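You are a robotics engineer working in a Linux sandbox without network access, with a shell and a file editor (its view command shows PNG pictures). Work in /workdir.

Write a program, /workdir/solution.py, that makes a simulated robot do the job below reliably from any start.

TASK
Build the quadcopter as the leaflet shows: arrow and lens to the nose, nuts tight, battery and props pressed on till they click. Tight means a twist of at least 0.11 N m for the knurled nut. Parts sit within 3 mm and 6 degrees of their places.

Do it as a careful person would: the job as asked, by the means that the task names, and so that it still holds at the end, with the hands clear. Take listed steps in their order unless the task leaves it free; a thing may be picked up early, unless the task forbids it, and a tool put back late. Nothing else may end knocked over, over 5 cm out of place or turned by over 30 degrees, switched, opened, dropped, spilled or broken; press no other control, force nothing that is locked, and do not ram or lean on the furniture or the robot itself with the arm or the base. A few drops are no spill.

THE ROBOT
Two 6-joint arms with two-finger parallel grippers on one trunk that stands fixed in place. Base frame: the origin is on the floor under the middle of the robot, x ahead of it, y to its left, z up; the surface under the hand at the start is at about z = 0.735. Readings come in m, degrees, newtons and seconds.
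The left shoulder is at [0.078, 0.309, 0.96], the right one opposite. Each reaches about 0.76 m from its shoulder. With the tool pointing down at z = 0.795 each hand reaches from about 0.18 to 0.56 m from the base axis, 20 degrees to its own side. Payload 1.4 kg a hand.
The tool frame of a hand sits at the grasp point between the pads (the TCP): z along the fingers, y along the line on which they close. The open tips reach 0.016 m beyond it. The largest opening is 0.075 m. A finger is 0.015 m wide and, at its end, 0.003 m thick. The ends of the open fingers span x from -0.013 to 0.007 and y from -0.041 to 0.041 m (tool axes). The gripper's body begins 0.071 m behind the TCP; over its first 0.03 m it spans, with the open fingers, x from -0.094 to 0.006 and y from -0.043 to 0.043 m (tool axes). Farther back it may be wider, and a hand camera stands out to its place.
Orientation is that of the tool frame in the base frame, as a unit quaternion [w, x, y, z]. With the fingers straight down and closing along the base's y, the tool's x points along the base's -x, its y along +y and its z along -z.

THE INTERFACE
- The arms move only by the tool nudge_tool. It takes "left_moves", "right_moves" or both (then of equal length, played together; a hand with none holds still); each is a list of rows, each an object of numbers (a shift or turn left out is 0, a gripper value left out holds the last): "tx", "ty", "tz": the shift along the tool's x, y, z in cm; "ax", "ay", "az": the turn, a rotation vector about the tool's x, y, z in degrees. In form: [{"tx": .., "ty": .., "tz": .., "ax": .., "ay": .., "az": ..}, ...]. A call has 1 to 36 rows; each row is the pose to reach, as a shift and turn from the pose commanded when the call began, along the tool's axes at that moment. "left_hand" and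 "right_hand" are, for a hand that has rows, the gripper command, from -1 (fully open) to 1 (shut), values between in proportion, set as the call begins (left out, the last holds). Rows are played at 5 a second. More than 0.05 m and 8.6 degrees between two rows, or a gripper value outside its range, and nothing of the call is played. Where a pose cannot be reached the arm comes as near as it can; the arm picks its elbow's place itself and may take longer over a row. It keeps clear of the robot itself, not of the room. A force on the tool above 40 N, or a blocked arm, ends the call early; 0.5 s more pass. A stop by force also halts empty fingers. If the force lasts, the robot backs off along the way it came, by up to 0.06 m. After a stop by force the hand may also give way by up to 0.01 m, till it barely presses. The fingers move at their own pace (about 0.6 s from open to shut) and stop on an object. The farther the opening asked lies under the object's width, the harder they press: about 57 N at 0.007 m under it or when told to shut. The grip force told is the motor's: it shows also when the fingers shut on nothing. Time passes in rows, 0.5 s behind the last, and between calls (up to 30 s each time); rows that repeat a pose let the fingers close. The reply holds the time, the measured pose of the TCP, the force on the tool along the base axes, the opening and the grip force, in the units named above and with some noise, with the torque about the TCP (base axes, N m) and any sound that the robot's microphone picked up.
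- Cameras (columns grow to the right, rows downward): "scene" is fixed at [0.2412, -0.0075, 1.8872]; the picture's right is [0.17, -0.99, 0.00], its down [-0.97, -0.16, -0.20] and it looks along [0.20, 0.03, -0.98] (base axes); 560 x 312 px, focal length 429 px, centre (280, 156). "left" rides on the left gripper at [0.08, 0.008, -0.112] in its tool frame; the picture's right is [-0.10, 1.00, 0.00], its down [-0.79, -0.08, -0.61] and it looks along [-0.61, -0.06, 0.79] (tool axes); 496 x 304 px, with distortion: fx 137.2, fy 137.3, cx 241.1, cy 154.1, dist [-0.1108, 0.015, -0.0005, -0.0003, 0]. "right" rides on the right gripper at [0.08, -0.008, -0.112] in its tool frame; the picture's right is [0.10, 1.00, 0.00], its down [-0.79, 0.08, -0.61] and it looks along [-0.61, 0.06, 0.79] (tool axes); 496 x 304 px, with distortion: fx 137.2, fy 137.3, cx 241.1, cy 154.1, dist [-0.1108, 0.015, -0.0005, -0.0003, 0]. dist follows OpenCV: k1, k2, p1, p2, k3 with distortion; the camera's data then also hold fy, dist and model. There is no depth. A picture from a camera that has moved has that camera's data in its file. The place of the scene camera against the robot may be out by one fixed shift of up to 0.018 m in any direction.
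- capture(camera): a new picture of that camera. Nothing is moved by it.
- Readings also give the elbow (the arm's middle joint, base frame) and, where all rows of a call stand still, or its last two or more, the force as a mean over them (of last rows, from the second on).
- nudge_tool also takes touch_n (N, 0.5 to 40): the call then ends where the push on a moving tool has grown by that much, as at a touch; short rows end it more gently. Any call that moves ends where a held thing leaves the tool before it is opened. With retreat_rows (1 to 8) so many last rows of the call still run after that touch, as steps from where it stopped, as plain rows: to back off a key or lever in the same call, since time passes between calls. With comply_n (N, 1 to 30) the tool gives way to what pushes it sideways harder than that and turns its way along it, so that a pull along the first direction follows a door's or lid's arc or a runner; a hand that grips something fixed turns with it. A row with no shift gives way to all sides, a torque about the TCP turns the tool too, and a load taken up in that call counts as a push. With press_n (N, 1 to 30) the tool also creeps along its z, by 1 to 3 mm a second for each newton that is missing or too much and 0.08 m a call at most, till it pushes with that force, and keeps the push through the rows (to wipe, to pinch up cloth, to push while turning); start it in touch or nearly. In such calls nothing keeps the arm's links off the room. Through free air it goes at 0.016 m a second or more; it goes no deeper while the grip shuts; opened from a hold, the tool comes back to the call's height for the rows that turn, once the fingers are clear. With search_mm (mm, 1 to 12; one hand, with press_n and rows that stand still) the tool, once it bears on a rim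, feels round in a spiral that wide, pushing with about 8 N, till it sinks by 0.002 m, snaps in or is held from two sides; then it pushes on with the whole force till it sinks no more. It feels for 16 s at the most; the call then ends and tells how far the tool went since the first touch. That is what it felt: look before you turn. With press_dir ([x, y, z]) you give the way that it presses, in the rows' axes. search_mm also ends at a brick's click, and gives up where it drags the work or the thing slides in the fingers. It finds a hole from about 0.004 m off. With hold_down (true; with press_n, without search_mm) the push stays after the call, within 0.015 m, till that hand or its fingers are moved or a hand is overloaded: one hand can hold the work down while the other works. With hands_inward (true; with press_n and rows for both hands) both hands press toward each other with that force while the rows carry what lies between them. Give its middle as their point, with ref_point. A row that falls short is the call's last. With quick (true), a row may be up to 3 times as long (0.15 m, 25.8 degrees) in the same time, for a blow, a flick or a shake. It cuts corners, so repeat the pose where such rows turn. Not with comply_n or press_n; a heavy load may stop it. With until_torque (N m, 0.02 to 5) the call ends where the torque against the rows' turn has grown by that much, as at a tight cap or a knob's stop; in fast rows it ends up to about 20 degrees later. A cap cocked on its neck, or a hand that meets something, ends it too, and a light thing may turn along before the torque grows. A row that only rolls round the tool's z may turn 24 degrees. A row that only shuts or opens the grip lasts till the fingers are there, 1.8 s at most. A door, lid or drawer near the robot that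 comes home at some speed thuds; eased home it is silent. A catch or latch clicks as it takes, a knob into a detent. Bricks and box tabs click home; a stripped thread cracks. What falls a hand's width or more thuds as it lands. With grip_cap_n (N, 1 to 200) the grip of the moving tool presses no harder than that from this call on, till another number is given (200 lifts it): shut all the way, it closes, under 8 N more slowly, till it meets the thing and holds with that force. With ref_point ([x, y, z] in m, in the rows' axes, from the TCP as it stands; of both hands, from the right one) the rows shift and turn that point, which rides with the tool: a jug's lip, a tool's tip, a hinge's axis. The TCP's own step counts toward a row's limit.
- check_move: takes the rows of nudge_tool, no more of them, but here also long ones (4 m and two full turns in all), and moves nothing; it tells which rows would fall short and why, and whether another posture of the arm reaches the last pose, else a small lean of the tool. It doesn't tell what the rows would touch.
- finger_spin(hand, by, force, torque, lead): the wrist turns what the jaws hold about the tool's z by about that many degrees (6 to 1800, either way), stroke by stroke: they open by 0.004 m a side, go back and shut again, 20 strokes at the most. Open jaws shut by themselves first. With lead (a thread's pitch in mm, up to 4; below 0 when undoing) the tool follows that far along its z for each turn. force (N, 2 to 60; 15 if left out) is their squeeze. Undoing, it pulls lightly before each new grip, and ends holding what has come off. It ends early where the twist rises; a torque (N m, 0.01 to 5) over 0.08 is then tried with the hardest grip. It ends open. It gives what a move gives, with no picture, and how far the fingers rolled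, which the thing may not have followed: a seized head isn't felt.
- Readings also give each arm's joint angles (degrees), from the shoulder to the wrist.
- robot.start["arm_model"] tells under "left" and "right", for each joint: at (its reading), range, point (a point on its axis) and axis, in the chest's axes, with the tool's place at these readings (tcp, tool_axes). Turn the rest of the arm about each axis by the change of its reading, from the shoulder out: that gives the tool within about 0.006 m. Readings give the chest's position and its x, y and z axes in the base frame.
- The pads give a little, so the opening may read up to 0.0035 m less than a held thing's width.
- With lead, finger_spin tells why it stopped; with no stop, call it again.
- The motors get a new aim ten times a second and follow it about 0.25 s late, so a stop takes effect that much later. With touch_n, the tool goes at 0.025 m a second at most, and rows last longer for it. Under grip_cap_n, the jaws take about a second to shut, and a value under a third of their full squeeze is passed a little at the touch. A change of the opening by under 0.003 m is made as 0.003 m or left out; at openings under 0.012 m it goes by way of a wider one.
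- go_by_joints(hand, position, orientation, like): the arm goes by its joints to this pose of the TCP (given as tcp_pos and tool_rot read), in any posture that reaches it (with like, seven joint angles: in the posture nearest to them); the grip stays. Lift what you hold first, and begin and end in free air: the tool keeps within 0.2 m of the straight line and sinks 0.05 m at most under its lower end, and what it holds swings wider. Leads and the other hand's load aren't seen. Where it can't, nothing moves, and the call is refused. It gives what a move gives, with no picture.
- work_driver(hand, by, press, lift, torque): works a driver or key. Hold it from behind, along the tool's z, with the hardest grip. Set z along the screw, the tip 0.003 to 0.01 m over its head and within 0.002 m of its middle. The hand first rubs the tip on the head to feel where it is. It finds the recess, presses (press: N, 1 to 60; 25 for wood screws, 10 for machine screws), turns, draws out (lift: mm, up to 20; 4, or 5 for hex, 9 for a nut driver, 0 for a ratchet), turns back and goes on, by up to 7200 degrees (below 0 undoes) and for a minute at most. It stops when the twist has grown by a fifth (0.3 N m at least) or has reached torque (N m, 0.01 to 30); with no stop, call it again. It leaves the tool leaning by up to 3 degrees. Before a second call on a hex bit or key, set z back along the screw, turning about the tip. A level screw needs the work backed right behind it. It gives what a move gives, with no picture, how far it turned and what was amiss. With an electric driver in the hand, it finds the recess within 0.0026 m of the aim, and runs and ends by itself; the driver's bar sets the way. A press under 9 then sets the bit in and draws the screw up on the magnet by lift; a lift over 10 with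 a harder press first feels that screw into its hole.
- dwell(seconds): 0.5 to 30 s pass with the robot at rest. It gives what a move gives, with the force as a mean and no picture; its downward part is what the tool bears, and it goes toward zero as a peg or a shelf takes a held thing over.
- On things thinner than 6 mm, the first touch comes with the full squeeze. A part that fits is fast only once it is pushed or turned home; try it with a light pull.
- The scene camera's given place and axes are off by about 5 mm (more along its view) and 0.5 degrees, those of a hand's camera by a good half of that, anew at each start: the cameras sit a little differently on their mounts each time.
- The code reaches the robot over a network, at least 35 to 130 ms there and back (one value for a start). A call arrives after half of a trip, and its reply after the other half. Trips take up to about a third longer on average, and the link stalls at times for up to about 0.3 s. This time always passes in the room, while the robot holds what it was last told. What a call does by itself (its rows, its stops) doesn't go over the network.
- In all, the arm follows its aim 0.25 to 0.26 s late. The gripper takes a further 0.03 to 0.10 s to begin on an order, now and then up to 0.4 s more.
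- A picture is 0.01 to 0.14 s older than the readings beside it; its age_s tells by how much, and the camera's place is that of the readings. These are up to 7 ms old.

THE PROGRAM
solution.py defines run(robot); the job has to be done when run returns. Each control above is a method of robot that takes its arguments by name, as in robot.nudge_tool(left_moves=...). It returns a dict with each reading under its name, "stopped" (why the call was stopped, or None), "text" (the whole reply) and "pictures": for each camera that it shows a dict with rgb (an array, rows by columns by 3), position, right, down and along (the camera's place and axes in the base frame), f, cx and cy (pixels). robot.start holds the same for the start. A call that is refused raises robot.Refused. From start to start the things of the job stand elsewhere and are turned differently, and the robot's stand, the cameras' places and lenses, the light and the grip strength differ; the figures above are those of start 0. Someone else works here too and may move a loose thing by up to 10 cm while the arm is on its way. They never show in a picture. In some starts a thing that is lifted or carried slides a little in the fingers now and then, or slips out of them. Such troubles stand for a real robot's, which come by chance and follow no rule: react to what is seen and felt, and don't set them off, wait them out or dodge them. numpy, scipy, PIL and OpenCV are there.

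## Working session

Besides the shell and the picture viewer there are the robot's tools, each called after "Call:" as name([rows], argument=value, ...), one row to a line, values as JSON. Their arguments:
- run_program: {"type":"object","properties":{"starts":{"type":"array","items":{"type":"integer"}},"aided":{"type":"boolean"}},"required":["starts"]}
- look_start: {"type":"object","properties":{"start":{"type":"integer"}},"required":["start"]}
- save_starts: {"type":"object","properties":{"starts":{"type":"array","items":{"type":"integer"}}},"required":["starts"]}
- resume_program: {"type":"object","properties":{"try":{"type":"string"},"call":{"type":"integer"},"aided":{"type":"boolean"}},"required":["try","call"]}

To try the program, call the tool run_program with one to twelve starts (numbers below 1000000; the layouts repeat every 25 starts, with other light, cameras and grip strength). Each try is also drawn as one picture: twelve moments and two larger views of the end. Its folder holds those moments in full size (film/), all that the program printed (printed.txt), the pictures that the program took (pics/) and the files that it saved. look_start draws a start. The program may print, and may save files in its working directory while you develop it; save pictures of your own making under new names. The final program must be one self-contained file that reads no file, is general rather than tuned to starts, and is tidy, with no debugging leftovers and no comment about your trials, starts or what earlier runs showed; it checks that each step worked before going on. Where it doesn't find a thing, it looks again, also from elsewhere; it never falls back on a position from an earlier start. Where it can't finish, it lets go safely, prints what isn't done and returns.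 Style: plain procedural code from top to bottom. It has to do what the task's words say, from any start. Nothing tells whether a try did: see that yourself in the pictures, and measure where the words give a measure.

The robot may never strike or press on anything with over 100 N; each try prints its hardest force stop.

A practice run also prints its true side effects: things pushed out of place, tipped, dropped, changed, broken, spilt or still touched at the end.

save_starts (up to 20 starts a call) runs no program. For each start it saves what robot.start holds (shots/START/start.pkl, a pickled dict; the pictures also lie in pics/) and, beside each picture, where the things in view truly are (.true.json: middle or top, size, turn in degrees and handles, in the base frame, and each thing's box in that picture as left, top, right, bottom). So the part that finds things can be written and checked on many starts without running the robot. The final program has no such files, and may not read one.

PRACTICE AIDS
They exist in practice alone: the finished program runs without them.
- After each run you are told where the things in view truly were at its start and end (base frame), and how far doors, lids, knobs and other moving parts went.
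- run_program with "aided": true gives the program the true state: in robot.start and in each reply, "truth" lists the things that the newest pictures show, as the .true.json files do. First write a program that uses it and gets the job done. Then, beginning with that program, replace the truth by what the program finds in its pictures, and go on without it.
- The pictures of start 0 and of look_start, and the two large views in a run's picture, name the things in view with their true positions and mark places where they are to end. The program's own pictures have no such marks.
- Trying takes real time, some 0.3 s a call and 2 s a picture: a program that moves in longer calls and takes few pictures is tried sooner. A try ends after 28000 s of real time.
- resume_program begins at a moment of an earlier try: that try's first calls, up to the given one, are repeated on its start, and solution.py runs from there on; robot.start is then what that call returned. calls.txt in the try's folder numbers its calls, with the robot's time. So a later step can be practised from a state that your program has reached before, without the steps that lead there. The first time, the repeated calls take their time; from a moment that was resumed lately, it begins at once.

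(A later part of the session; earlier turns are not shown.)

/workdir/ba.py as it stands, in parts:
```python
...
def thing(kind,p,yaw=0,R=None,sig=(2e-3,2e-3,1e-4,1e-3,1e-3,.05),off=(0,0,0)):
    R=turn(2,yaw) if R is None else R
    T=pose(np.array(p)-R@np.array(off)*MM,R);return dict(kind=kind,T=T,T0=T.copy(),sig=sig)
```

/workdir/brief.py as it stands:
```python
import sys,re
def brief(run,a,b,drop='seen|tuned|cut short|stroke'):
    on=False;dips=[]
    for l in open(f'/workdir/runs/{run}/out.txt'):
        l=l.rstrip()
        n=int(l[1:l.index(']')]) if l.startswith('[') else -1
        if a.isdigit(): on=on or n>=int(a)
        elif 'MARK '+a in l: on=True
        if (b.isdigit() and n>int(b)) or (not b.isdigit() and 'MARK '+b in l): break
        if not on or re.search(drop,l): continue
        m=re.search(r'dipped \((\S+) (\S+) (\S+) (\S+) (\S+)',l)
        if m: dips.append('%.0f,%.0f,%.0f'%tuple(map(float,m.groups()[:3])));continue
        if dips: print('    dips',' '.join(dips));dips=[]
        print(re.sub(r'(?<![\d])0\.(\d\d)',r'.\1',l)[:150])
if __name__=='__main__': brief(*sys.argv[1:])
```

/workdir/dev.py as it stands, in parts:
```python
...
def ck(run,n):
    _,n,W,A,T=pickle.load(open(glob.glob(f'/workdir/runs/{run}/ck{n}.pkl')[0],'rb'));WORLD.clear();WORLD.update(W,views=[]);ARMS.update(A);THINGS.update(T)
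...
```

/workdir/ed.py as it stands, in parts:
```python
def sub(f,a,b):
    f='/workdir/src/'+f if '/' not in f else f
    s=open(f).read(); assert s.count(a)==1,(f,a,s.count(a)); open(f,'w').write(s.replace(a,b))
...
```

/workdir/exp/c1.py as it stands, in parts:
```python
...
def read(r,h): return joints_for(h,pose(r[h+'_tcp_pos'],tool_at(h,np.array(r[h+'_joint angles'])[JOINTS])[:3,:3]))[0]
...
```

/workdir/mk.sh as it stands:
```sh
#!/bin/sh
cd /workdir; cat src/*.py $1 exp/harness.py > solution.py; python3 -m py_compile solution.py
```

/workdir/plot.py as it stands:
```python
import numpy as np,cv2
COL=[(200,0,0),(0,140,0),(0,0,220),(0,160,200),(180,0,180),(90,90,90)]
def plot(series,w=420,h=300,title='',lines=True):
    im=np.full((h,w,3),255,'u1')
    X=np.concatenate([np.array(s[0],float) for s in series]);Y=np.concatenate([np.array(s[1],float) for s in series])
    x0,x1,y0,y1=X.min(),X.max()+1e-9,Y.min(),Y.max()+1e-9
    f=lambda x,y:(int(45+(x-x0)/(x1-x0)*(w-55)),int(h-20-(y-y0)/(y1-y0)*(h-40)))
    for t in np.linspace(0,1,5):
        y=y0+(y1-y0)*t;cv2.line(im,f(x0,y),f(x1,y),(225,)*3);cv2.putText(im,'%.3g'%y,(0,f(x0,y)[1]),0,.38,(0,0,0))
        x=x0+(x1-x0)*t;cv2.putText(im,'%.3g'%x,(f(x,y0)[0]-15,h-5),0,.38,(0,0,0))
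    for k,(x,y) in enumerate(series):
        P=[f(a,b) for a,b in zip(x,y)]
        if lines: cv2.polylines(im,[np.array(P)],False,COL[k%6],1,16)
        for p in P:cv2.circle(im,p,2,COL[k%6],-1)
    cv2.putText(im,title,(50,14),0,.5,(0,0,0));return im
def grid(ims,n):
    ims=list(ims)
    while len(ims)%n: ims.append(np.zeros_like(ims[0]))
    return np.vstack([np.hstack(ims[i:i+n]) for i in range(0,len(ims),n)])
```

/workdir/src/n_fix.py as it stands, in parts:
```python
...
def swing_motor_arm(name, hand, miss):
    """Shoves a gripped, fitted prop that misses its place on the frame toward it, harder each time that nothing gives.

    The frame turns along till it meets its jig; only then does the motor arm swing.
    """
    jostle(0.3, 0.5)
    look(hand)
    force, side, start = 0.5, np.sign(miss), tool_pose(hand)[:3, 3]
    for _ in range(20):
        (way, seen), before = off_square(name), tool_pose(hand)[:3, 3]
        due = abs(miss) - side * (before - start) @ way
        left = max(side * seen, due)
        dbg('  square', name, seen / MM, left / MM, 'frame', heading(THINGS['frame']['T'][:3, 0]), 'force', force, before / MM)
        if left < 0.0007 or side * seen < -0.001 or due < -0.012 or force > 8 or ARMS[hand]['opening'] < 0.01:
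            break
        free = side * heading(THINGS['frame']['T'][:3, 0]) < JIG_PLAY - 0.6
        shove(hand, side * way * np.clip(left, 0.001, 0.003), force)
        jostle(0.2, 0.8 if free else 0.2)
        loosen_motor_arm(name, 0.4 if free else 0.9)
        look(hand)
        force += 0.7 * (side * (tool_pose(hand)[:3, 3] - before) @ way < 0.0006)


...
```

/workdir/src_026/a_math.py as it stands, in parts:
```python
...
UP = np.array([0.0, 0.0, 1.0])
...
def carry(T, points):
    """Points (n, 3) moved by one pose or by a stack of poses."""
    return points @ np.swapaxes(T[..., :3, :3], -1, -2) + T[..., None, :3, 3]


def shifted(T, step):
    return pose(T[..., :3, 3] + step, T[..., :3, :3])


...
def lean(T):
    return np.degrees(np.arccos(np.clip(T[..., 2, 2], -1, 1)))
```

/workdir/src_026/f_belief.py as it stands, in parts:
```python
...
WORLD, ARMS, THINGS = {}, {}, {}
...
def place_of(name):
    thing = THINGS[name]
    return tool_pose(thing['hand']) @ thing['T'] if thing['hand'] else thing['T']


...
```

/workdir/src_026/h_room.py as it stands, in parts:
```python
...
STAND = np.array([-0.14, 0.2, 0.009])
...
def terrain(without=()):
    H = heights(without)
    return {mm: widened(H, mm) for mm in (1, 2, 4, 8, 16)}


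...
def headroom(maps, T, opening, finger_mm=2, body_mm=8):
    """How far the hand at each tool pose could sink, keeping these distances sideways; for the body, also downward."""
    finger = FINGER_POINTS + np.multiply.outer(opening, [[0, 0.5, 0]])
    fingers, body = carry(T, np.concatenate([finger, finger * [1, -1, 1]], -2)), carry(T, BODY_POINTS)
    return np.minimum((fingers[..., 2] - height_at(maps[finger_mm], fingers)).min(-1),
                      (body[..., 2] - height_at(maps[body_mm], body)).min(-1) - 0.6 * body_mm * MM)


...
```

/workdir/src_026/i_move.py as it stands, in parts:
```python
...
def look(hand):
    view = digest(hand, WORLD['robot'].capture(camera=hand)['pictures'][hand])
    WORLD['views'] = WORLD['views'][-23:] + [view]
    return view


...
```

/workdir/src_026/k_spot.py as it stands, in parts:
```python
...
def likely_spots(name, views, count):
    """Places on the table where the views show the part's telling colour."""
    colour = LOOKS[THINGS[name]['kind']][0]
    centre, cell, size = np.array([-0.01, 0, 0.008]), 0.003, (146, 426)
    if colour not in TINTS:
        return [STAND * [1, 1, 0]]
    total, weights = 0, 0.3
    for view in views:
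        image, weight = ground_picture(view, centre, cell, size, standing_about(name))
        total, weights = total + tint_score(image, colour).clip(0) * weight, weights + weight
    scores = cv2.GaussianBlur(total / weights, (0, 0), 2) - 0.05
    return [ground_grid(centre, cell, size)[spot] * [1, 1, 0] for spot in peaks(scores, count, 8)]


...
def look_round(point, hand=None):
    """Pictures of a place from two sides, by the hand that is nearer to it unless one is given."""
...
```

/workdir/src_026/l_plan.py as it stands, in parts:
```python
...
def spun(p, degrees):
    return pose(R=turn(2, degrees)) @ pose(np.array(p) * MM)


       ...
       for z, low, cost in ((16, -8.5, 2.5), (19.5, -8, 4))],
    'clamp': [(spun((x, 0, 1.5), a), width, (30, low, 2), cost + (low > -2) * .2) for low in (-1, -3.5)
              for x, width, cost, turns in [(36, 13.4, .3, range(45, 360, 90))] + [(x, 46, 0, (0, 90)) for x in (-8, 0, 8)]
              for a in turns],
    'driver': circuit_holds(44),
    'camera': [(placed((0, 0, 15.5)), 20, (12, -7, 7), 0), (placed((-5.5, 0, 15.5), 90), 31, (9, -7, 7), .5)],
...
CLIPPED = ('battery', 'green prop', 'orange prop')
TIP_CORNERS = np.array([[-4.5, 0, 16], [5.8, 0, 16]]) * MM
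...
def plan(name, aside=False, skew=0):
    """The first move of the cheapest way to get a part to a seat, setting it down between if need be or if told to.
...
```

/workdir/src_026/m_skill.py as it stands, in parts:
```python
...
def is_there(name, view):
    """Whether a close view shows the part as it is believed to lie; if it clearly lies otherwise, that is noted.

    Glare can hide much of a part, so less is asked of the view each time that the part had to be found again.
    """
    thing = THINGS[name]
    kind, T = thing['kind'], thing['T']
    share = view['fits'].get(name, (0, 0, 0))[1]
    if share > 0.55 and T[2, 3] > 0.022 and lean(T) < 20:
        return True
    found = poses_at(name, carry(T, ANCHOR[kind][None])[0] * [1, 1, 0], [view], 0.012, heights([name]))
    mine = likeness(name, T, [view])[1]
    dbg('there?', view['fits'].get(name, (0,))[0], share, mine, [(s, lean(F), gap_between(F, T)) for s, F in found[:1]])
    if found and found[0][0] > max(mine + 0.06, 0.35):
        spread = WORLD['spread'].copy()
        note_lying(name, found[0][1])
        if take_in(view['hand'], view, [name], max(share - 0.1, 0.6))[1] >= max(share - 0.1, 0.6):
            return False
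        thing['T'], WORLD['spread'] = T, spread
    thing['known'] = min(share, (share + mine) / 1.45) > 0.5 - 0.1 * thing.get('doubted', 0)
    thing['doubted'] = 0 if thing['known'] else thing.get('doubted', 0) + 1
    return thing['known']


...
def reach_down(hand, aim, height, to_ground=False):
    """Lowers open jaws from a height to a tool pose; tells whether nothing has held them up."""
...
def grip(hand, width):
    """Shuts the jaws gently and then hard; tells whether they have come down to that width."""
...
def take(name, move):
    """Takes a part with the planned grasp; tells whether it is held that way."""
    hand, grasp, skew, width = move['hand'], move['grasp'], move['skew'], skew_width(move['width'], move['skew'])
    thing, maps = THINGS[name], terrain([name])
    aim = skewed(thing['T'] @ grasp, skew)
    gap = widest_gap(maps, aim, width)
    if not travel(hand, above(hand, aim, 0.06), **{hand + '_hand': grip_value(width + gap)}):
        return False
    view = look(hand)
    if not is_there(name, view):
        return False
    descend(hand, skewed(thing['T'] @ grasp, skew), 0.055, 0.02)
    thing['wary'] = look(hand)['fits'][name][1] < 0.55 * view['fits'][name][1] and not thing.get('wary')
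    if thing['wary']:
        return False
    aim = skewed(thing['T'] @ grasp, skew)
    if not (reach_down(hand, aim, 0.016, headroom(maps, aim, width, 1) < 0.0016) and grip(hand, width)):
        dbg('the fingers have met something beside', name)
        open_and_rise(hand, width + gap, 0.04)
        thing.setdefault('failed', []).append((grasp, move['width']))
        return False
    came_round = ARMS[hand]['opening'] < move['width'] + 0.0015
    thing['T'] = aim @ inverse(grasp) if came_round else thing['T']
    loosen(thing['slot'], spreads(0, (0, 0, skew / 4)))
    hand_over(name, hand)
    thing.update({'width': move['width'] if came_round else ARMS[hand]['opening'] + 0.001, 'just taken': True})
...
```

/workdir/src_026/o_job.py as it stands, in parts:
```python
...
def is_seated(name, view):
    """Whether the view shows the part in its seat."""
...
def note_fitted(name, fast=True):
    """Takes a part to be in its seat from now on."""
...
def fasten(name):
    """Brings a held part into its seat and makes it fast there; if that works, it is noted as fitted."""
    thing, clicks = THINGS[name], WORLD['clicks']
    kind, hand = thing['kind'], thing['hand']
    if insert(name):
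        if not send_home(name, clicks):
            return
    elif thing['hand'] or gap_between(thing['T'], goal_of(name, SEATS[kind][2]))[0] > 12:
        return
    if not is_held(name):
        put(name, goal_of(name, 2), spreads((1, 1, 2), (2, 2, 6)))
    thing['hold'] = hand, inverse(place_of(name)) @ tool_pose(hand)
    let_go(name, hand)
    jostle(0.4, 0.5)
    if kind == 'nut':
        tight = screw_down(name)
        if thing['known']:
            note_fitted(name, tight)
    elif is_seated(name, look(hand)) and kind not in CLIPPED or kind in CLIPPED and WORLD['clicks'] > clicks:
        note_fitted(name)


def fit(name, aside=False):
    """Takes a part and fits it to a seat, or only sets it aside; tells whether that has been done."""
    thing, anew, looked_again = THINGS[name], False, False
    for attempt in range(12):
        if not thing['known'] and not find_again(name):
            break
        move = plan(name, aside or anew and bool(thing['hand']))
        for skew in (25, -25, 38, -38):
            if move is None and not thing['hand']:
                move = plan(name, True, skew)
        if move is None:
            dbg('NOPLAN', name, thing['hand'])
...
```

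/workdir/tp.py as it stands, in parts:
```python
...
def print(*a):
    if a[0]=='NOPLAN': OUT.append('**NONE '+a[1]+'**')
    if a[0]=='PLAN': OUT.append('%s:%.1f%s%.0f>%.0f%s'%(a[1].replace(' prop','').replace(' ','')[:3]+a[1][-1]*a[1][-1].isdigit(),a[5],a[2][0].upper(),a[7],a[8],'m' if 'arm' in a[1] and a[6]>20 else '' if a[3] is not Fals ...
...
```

View /workdir/runs/026_start167/film.png

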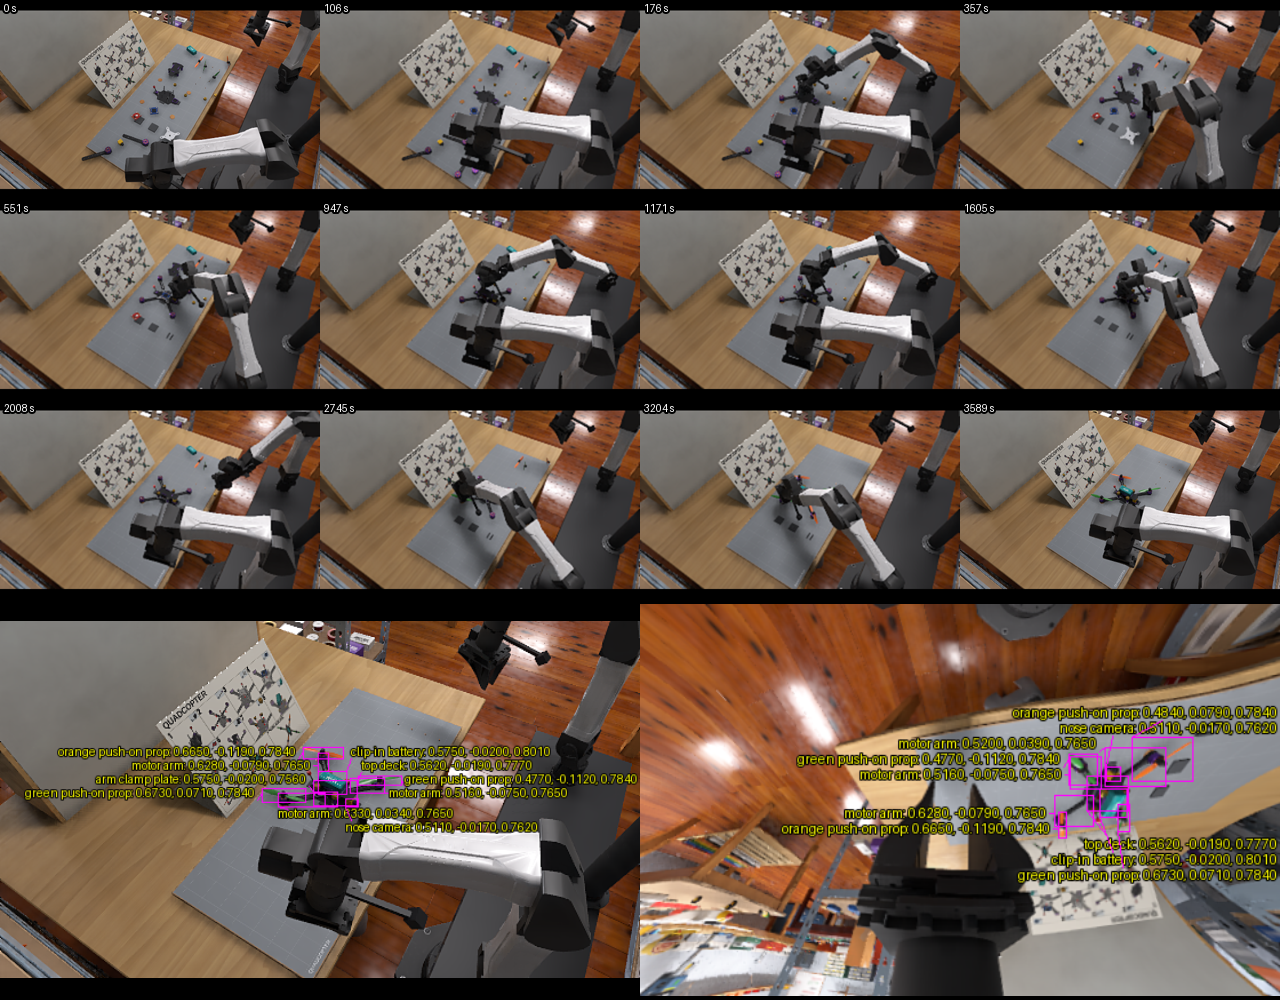

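```bash
cd /workdir && python3 brief.py 026_start167 612 860 "down|back|tuned|seen|dips" | cut -c1-170 | head -70; echo; grep -n "MARK green prop 1" runs/026_start134/out.txt; sed -n '/MARK green prop 1/,/MARK orange/p' runs/026_start134/out.txt | grep -vE "down|rub|tuned|seen|dipped|cut short" | cut -c1-150 | head -50
```

```text
[612] MARK nut 4 t=1697 real=4202
[612] PLAN nut 4 left (-29 29) 1 1.7 16.5 35 35
[614] there? 32 .10 .37 ((.57 90 (10.3 126)))
[620] PLAN nut 4 right False 2 4.9 16.5 35 42
[622] there? 31 .27 .56 ((.58 90 (8.0 122)))
[626] PLAN nut 4 right False 2 4.1 16.5 25 40
[628] there? 30 .23 .54 ((.65 90 (12.2 165)))
[632] PLAN nut 4 right False 2 5.7 16.5 35 42
[634] there? 30 .41 .43 ((.46 90 (15.3 136)))
[640] the fingers have met something beside nut 4
[642] PLAN nut 4 right False 2 7.4 16.5 35 42
[644] there? 30 .40 .48 ((.56 90 (3.6 51)))
[648] PLAN nut 4 left False 2 5.3 16.5 20 57
[652] there? 16.6 .35 .37 ((.38 90 (12.7 151)))
[658] PLAN nut 4 right False 2 6.0 16.5 35 42
[660] there? 31 .28 .45 ((.48 90 (11.8 151)))
[664] PLAN nut 4 right False 2 10.3 16.5 31 44
[666] there? 29 .43 .58 ((.58 90 (14.7 149)))
[676] lifted (21 .39 .64) 12.5 (4.9 2.2)
[676] PLAN nut 4 right False 2 4.2 16.5 33 44
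[681] there? 20 .17 -.05 ((.31 90 (8.8 91)))
[685] PLAN nut 4 left False 2 4.7 16.5 40 50
[689] there? 23 .80 .51 ((.51 90 (11.6 169)))
[699] lifted (22 .73 .88) 14.7 (2.1 .78)
[704] there? 25 .84 .79 ((.79 .12 (.98 67)))
[704] PLAN nut 4 left (-29 29) 1 2.1 16.5 35 35
[706] there? 23 .90 .77 ((.78 .07 (.90 22)))
[713] lifted (25 .86 1.4) 14.7 (1.3 .52)
[715] over (25 .87 .68) (986 .72 7.8) (3.5 5.1 30 -.16 -.21 .73) (31 48 71 25 91 .11)
    dips 0,-0,0 0,1,0 -2,0,-5
[731] round left 100 40 (1.5 .45 3.9) (1130 .76 5.0) (38 59 58 38 124 52)
[732] stroke 0 100 (.40 .77 2.5) (-2.0 .99 .07) 15.0 17.6 -.80
[734] stroke 100 100 (.55 .51 1.5) (-1.9 -.11 1.3) 15.7 19.4 -.55
[736] stroke 200 100 (.45 .52 .72) (-2.6 .59 .06) 16.0 24 -.46
[738] stroke 300 101 (.88 .65 .80) (-2.1 2.0 .47) 15.7 25 -.43
[740] stroke 401 100 (.99 .72 1.7) (-3.5 1.1 -.05) 15.4 14.3 -.40
[742] stroke 501 100 (.99 .73 1.4) (-2.2 .79 -.03) 15.0 18.0 -.68
[744] stroke 602 100 (1.1 .21 1.7) (-1.3 .89 1.4) 15.7 19.4 -.73
[746] stroke 702 101 (1.8 .48 .79) (-.21 .80 .40) 16.0 25 -.59
[748] stroke 803 101 (.75 .46 1.3) (-3.0 .49 -.55) 15.7 18.9 -.33
[750] stroke 904 100 (1.1 .60 1.1) (-1.9 .89 -.33) 15.4 14.9 -.38
[752] stroke 1004 100 (1.5 .44 .71) (-2.3 .19 .76) 15.0 17.9 -.72
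[754] stroke 1104 100 (.95 .55 .21) (.08 .10 1.1) 15.7 19.3 -.82
[756] stroke 1205 100 (1.4 .57 1.2) (-1.7 .59 .07) 16.0 24 -.83
[758] stroke 1305 100 (1.2 .39 1.4) (-2.9 1.3 .36) 15.7 23 -.67
[760] stroke 1405 101 (.68 .68 .71) (-2.2 1.3 -.73) 15.4 14.4 -.50
[762] stroke 1506 101 (.73 .38 .40) (-2.4 .79 -.44) 15.0 18.1 -.53
[764] stroke 1606 101 (1.5 .74 .12) (-1.6 .99 .18) 15.7 19.9 -.48
[766] stroke 1707 101 (.87 .64 .81) (-2.9 1.9 -.14) 15.7 52 -.30
[768] stroke 1808 101 (1.4 .63 .41) (-2.8 .39 -.04) 15.4 53 .05
[770] stroke 1909 101 (1.6 .39 1.1) (-3.2 1.8 .35) 14.7 52 -.13
[772] stroke 2010 100 (.70 .28 -.38) (-3.0 1.2 .05) 14.7 52 -.56
[774] TEXT stopped in row 24 (left hand): the torque grew by the amount asked; the commanded pose is now the measured one
[774] cut short: stopped in row 24 (left hand): the torque grew by the amount asked; the commanded pose is now the measured one
[775] stroke 2110 92 (3.8 -1.2 1.9) (.29 -.30 .50) 14.7 52 -.03
[776]   resists? 1.0 (-.41 1.2 -.38 .98 -1.3 -1.6) (.07 .10 .20) (-.58 -.50 -1.0)
[780] TEXT stopped in row 7 (left hand): the torque grew by the amount asked; the commanded pose is now the measured one
[780] cut short: stopped in row 7 (left hand): the torque grew by the amount asked; the commanded pose is now the measured one
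[781] stroke 2203 8.0 (2.1 .85 3.4) (1.4 -1.7 -1.3) 14.7 52 -.53
[782]   resists? 1.5 (-.08 -1.8 .83 -.69 -2.0 -1.7) (.01 -.03 .34) (2.1 -.39 .53)
[786] seated? 34 .84 (-.32 .08 -.14 -.01 -.00 .55)
[787] MARK battery t=2424 real=5791
[787] PLAN battery right (.00 .00) 1 3.2 32 35 35
[791] there? 75 .55 .78 ((.78 .10 (.17 .16)))
[798] lifted (68 .91 .13) 32 (.77 .41)
[800] over (54 .60 .65) (1079 .78 4.7) (-8.4 2.0 18.9 -.81 1.3 .83) (33 56 56 39 107 27)
[802] battery has slid in the fingers
[813] over (51 .86 .84) (1108 .77 3.6) (-5.7 -4.7 13.0 -.94 2.0 -.01) (33 52 66 29 110 27)
    dips -2,-1,-6
[826] TEXT heard: snap

530:[902] MARK green prop 1 t=2555 real=6097
[902] MARK green prop 1 t=2555 real=6097
[902] PLAN green prop 1 right False 2 2.9 14.4 20 20.0
[904] there? 105 0.21 0.31 ((0.30 1.6 (13.4 178)))
[908] PLAN green prop 1 right False 2 2.8 14.4 20 20.0
[910] there? 77 0.70 0.48 ((0.47 0.25 (0.28 180)))
[916] the fingers have met something beside green prop 1
[918] PLAN green prop 1 right False 2 3.8 14.4 20.0 20.0
[920] there? 88 0.31 0.13 ((0.27 1.3 (12.4 175)))
[924] PLAN green prop 1 right False 2 3.5 14.4 15.0 15.0
[926] there? 91 0.36 0.11 ((0.28 1.4 (11.5 1.6)))
[930] PLAN green prop 1 right False 2 4.4 14.4 29 62
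[932] there? 83 0.23 0.07 ((0.20 0.44 (21 92)))
[936] PLAN green prop 1 right (-95 -95) 1 2.4 14.4 10.0 10.2
[938] there? 53 0.28 0.32 ((0.45 166 (33 167)))
[944] the fingers have met something beside green prop 1
[946] PLAN green prop 1 right (-95 -95) 1 3.0 14.4 10.0 10.2
[949] there? 45 0.08 -0.02 ((0.15 95 (17.1 179)))
[953] PLAN green prop 1 right False 2 6.1 14.4 26 39
[955] there? 103 0.57 0.37 ((0.29 90 (15.0 4.6)))
[962] lifted (101 0.96 3.5) 13.6 (0.23 1.6)
[967] there? 62 0.95 0.46 ((0.46 0.38 (0.18 0.38)))
[967] PLAN green prop 1 right (-95 -95) 1 2.3 14.4 10.0 10.2
[969] there? 94 0.79 0.73 ((0.72 0.18 (0.85 180)))
[976] lifted (86 0.88 2.3) 13.9 (2.8 0.77)
[978] over (85 0.68 0.29) (404 0.86 1.7) (1.9 -2.7 26 0.06 0.16 -0.48) (26 47 73 48 88 -25)
[989]   pressed 16 16 (-0.38 -0.26 2.3 0.11 0.28 -0.19) (-0.24 -0.31 2.6) 13.9
[990]   pressed 24 24 (-0.66 -0.83 2.0 0.16 0.19 -0.19) (0.85 0.22 2.9) 13.9
[991] TEXT heard: snap
[991]   pressed 31 31 (-0.81 0.04 1.1 0.20 0.10 -0.09) (0.84 0.32 3.1) 13.9
[995] seated? 97 0.63 (-1.00 -0.14 1.2 0.20 -0.11 0.17)
[996] MARK orange prop 2 t=2788 real=6437
```

```bash
cd /workdir && cat > /tmp/e.py <<'E'
exec(open('/workdir/ed.py').read())
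sub('l_plan.py',"""    'clamp': [(spun((x, 0, 1.5), a), width, (30, low, 2), cost + (low > -2) * .2) for low in (-1, -3.5)
              for x, width, cost, turns in [(36, 13.4, .3, range(45, 360, 90))] + [(x, 46, 0, (0, 90)) for x in (-8, 0, 8)]
              for a in turns],
""","""    'clamp': [(spun((36, 0, 1.5), a), 13.4, (30, -1.5, 2), .5) for a in range(45, 360, 90)]
    + [(spun((x, 0, 1.5), a), 46, (30, -1.5, 2), 0) for x in (-8, 0, 8) for a in (0, 90)],
""")
sub('m_skill.py',"""    if not (reach_down(hand, aim, 0.016, headroom(maps, aim, width, 1) < 0.0016) and grip(hand, width)):
""","""    room = headroom(maps, aim, width, 1)
    deeper = np.clip(room, 0, 0.0025) * (thing['kind'] == 'clamp')
    if not (reach_down(hand, shifted(aim, -deeper * UP), 0.016, room < 0.0016) and grip(hand, width)):
""")
sub('m_skill.py','''    """Takes a part with the planned grasp; tells whether it is held that way."""
''','''    """Takes a part with the planned grasp, the thin clamp plate deeper where there is room; tells whether it is held so."""
''')
sub('m_skill.py',"    if share > 0.55 and T[2, 3] > 0.022 and lean(T) < 20:\n","    if share > 0.55 and (T[2, 3] > 0.022 or np.hypot(*T[:2, 3]) < 0.065) and lean(T) < 20:\n")
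sub('k_spot.py',"        return [STAND * [1, 1, 0]]\n","        return [STAND * [1, 1, 0]] + [THINGS[name]['T'][:3, 3] * [1, 1, 0]] * ('seen' in THINGS[name])\n")
sub('k_spot.py','''"""Places on the table where the views show the part's telling colour."""''','''"""Places on the table where the views show the part's telling colour; without one, its stand and its last place."""''')
sub('o_job.py',"""    elif is_seated(name, look(hand)) and kind not in CLIPPED or kind in CLIPPED and WORLD['clicks'] > clicks:
        note_fitted(name)
""","""    elif kind in CLIPPED:
        look(hand)
        if WORLD['clicks'] > clicks:
            note_fitted(name)
    elif is_seated(name, look(hand)) or any(is_seated(name, view) for view in look_round(thing['T'][:3, 3], hand)[-1:]):
        note_fitted(name)
""")
sub('o_job.py',"for attempt in range(12):","for _ in range(20):")
E
python3 /tmp/e.py; cat exp/full.py | head -70; cat final.py; cat src/g_see.py | sed -n 110,184p
```

```text
def report(name,arc,turned):
    r=WORLD['reading'];hand=arc['hand']
    print('stroke',THINGS[name]['turned'],turned,arc_miss(name,arc)/MM,felt_force(hand),ARMS[hand]['opening']/MM,r[hand+'_grip_force'],(ARMS[hand]['command']-ARMS[hand]['q'])[5])
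# builds the finished program: src without the development lines
import glob,re,sys,ast
src=''.join(open(f).read() for f in sorted(glob.glob('/workdir/src/*.py')))
drop=set()
for n in ast.walk(ast.parse(src)):
    if isinstance(n,ast.Expr) and isinstance(n.value,ast.Call) and getattr(n.value.func,'id','') in('dbg','report','mark'): drop|=set(range(n.lineno-1,n.end_lineno))
out=[];dedent=False
for i,line in enumerate(src.splitlines(True)):
    if i in drop: continue
    if line.strip()=='if not resumed(robot):': dedent=True;continue
    if dedent:
        if line.startswith('        '): line=line[4:]
        else: dedent=False
    out.append(line)
s=''.join(out).replace("STEPS[sum(thing['placed'] for thing in THINGS.values()) - 1:]","STEPS")
compile(s,'final','exec');open(sys.argv[1] if len(sys.argv)>1 else '/workdir/final_solution.py','w').write(s)
    slack = [spreads(.3, .08) if name == 'board' else spreads(.4, .3) if name == 'fingers' else spreads(.12, .25)
             for name in names]
    S = A @ P @ A.T + np.diag(np.concatenate(slack + [[.1]]) ** 2)
    for i, (shape, T) in enumerate(scene[name] for name in names):
        depth_doubt = (T[:3, 3] - view['T'][:3, 3]) * 0.2 * MM / shape['radius']
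        S[6 * i:6 * i + 3, 6 * i:6 * i + 3] += np.outer(depth_doubt, depth_doubt)
    fit = fit_outlines(view, scene, names, S, arm['errors'][SWELL])
    if fit is None:
        return 0, 0, 0
    y, H, counts, shares, strain = fit
    count, share = counts.sum(), counts @ shares / counts.sum()
    if share >= least_share and count > 6:
        P = P - P @ A.T @ np.linalg.solve(np.eye(len(S)) + H @ S, H) @ A @ P
        correct(WORLD['spread'] @ A.T @ np.linalg.solve(S, y))
        WORLD['spread'] = (P + P.T) / 2
        view['T'] = camera_pose(hand)
    return count, share, strain


def take_in_load(hand, view, name):
    """Like take_in for a held part: it counts as having stayed as it was unless a slid or swung pose suits far better."""
    thing = THINGS[name]
    before, spread = thing['T'], WORLD['spread']
    stayed, tried = take_in(hand, view, [name], 2), []
    for swing in (0, -15, 15, -30, 30, -50, 50):
        if max([stayed[1] - 0.1] + [t[0] for t in tried]) < 0.6:
            thing['T'], WORLD['spread'] = pose(PAD, turn(1, swing)) @ pose(-PAD) @ before, spread.copy()
            loosen_about(name, PAD, spreads((3, .3, 3), (1.5, 6, 1.5)))
            count, share, strain = take_in(hand, view, [name], 2)
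            share *= min(count / max(0.5 * stayed[0], 10), 1)
            tried.append((share - strain / 200 - abs(swing) / 300, thing['T'], WORLD['spread']))
    merit, T, wider = max(tried, key=lambda t: t[0], default=(0, None, None))
    if merit > max(stayed[1] + 0.2, 0.5):
        dbg(name, 'has slid in the fingers')
        thing['T'], WORLD['spread'] = T, wider
        return take_in(hand, view, [name], 0.5)
    thing['T'], WORLD['spread'] = before, spread
    return take_in(hand, view, [name], 0.5) if thing.pop('just taken', False) else stayed


def take_in_fitted(hand, view, names):
    """Like take_in for the board with all that is fitted, which may have been pushed out of the jig."""
    stayed, spread = take_in(hand, view, names, 0.5), WORLD['spread']
    if stayed[1] >= 0.5:
        return stayed
    for mm in (3, 8) * (len(names) > 1):
        WORLD['spread'], least = spread.copy(), max(stayed[1] + 0.12, 0.5)
        jostle(mm, mm, 1.5)
        moved = take_in(hand, view, names, least)
        if moved[1] >= least:
            dbg('the frame has moved', stayed, moved, twist_between(np.eye(4), THINGS['frame']['T']) * TW)
            return moved
    WORLD['spread'] = spread
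    return take_in(hand, view, names, 0.4)


def digest(hand, picture):
    """Lets one picture of a hand's camera correct the belief; gives the picture as a view."""
    view = make_view(picture)
    note_motion(hand, joints_for(hand, view['T'] @ inverse(ARMS[hand]['given_mount'])))
    view.update(T=camera_pose(hand), hand=hand, fits={}, load=[held_by(hand)])
    balance(view, scene_now(hand))
    eye = view['T'][:3, 3]
    near = sorted((np.linalg.norm(place_of(name)[:3, 3] - eye), name) for name, thing in THINGS.items()
                  if thing['known'] and thing['hand'] in (None, hand))
    fixed = ['board'] + [name for far, name in near if THINGS[name]['placed'] and far < 0.4]
    view['fits']['fingers'] = take_in(hand, view, ['fingers'], 0.5)
    view['fits']['board'] = take_in_fitted(hand, view, fixed)
    for far, name in near:
        if THINGS[name]['hand']:
            view['fits'][name] = take_in_load(hand, view, name)
        elif far < 0.33 and name not in fixed:
            view['fits'][name] = take_in(hand, view, [name], 0.5)
    view['scene'] = scene_now(hand)
    return view
```

```bash
cd /workdir && ./mk.sh exp/full.py && cat > /tmp/p.py <<'E'
exec(open('/workdir/dev.py').read())
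dbg=lambda *a:None
for run,n in [('170',272),('133',242),('139',230),('140',261),('148',227),('134',198),('146',242),('154',234),('167',194),('144',216),('135',190),('127',226)]:
    ck('026_start'+run,n);m=plan('clamp')
    T=place_of('clamp')@m['grasp']
    print(run,m['hand'],m['steps'],round(m['cost'],1),m['width']*1e3,round(180-lean(T)),'tips',carry(T,TIP_CORNERS)[:,2].min()*1e3,'room',headroom(terrain(['clamp']),T,m['width'],1)*1e3)
E
timeout 500 python3 /tmp/p.py; cat ideal.py | head -40
```

```text
170 right 1 2.6 13.4 45 tips 9.124750345644461 room 9.046204557087805
133 right 1 2.0 46.0 30 tips 9.222923344870441 room 8.82998944418863
139 right 1 2.2 13.4 35 tips 9.22983094276278 room 9.19954532133202
140 right 1 1.7 46.0 30 tips 9.271229024341878 room 9.184288623418466
148 right 1 2.1 13.4 30 tips 8.89884450518658 room 8.881521536088337
134 right 1 2.2 13.4 35 tips 8.535009955575227 room 8.531709591858137
146 right 1 2.4 13.4 40 tips 9.1154494197387 room 9.110077938600217
154 left 1 2.2 13.4 30 tips 9.08426092939079 room 9.059852562179223
167 right 1 2.2 13.4 35 tips 8.914125724270912 room 8.899389496811638
144 right 1 1.5 46.0 30 tips 9.438545510551863 room 9.430383972678317
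135 right 1 1.2 46.0 15 tips 9.627570968913913 room 9.51311022196077
127 right 1 1.3 46.0 20 tips 9.256466356568415 room 9.118629502467686
# runs solution.py from a checkpoint on an ideal kinematic robot with stubbed vision, to catch exceptions
import sys,os
exec(open('/workdir/dev.py').read())
def ideal(ckfile,patch=''):
    os.makedirs('/tmp/dry%d'%os.getpid()+'',exist_ok=True);os.chdir('/tmp/dry%d'%os.getpid()+'')
    if os.path.exists('out.txt'): os.remove('out.txt')
    g={};exec(open('/workdir/solution.py').read(),g)
    key,n,W,A,T=pickle.load(open(ckfile,'rb'));S={h:dict(T=tool_at(h,A[h]['command']),o=A[h]['opening'],g=-1) for h in SIDE};t=[key[0]*1000]
    def reply(**k):
        r={'time_s':t[0],'stopped':None,'text':'',**k}
        for h in SIDE:
            q=joints_for(h,S[h]['T'])-SLACK;X=tool_at(h,q)
            r.update({h+'_tcp_pos':X[:3,3],h+'_joint angles':np.insert(q,2,0),h+'_opening':S[h]['o'],h+'_wrist_force':np.zeros(3),h+'_ft_torque':np.zeros(3),h+'_grip_force':9.})
        return r
    def nudge_tool(**k):
        for h in SIDE:
            if h+'_moves' in k:
                rows=k[h+'_moves'];assert len(rows)<=36
                Ts=[np.eye(4)]+[pose(np.array([m['tx'],m['ty'],m['tz']])/100,Rotation.from_rotvec([m['ax'],m['ay'],m['az']],degrees=True).as_matrix()) for m in rows]
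                for a,b in zip(Ts,Ts[1:]): assert np.less(gap_between(a,b),np.array([50,8.6])*(3 if k.get('quick') else 1)).all(),gap_between(a,b)
                S[h]['T']=S[h]['T']@Ts[-1];t[0]+=.2*len(rows)+.6
                if h+'_hand' in k: S[h]['o']=max(.0375*(1-k[h+'_hand']),.015)
        if 'until_torque' in k:
            h='left' if 'left_moves' in k else 'right';S[h]['T']=S[h]['T']@inverse(Ts[-1])@Ts[1];return reply(stopped='torque')
        return reply(heard='snap' if k.get('quick') and len(rows)>=10 and len(rows)<=12 and 'left_hand' not in k and 'right_hand' not in k else None)
    def go(hand,position,orientation,like):
        w,x,y,z=orientation;S[hand]['T']=pose(position,Rotation.from_quat([x,y,z,w]).as_matrix());return reply()
    robot=types.SimpleNamespace(start=reply(),Refused=Refused,nudge_tool=nudge_tool,go_by_joints=go,capture=lambda camera:reply(),dwell=lambda seconds:reply(),check_move=None,finger_spin=None)
    exec('''
import collections
def look(hand):
    WORLD['views']=[{'fits':collections.defaultdict(lambda:(50,.9,0),{n:(50,.9,0) for n in THINGS}),'T':camera_pose(hand),'hand':hand}];return WORLD['views'][0]
def is_there(n,v): return True
def is_seated(*a): return True
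def begin_arms(robot):
    WORLD['robot']=robot
    for a in ARMS.values(): a['friction']=np.zeros(6)
_res=resumed
def resumed(robot):
    _,n,W,A,T=pickle.load(open(CK,'rb'));WORLD.update({'clicks':0,**W},robot=robot,views=[]);ARMS.update(A);THINGS.update(T);THINGS['frame']['seat']=np.eye(4);begin_arms(robot);note_reading(robot.start);return True
```

```bash
cd /workdir && timeout 560 python3 ideal.py /workdir/runs/026_start135/ck190.pkl 2>&1 | tail -5; tail -5 /tmp/dry*/out.txt | tail -6 | cut -c1-150
```

```text
tail: option used in invalid context -- 5
```

```bash
cd /workdir && f=$(ls -t /tmp/dry*/out.txt | head -1); ls -la $f; grep -E "MARK|built|done|Error" $f | cut -c1-100 | tail -22; rm -rf src_027; cp -r src src_027
```

```text
-rw-r--r-- 1 agent agent 4751 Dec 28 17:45 /tmp/dry12879/out.txt
[0] MARK clamp t=458 real=0
[17] MARK driver t=501 real=1
[31] MARK camera t=539 real=2
[45] MARK autopilot t=574 real=2
[61] MARK deck t=615 real=3
[76] MARK nut 3 t=653 real=3
```

```bash
cd /workdir && tail -n 12 /tmp/dry12879/out.txt | cut -c1-160; sed -n 40,60p ideal.py
```

```text
[111] lifted (50 0.90 0) 15.0 (2.0 0.01)
[115] PLAN nut 3 right (29 -29) 1 1.8 16.5 20.0 20
[120] down (-0.01 0.01 2.0 0.00 -0.00 0.00) (0.00 0.00 0.00) (53 41 100 21 84 -3.4)
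[121] down (-0.00 0.00 1.0 0.00 -0.00 0.00) (0.00 0.00 0.00) (53 41 100 22 84 -3.4)
[124] lifted (50 0.90 0) 15.0 (1.0 0.00)
[125] over (50 0.90 0) (50 0.90 0) (-0.13 0.00 25 0.00 -0.01 -0.00) (17.0 42 80 41 88 6.7)
[126]  seen (50 0.90 0) (50 0.90 0) (0.00 0.00)
[127]   tuned 1 (0.00 0.00 0.00) (2.1 0.68 6.4 0.15 -0.47 0.00)
[128]   dipped (-2.7 -0.90 -7.8 -0.39 1.2 -0.00) (0.00 0.00 0.00)
[129]    down (0.02 -0.02 -3.0 -0.00 0.00 -0.00) (0.00 0.00 0.00)
[129] UPSIDE DOWN nut 3 -3.0
[129] NOPLAN nut 3 right
    _,n,W,A,T=pickle.load(open(CK,'rb'));WORLD.update({'clicks':0,**W},robot=robot,views=[]);ARMS.update(A);THINGS.update(T);THINGS['frame']['seat']=np.eye(4);begin_arms(robot);note_reading(robot.start);return True
LOAD_FRICTION=LOAD_FRICTION*0
_rs=resists
def resists(*a): return _rs(*a) or True
''',g);g['CK']=ckfile;exec(patch,g)
    g['run'](robot);return open('out.txt').read()
if __name__=='__main__': print(ideal(os.path.abspath(sys.argv[1])))
```

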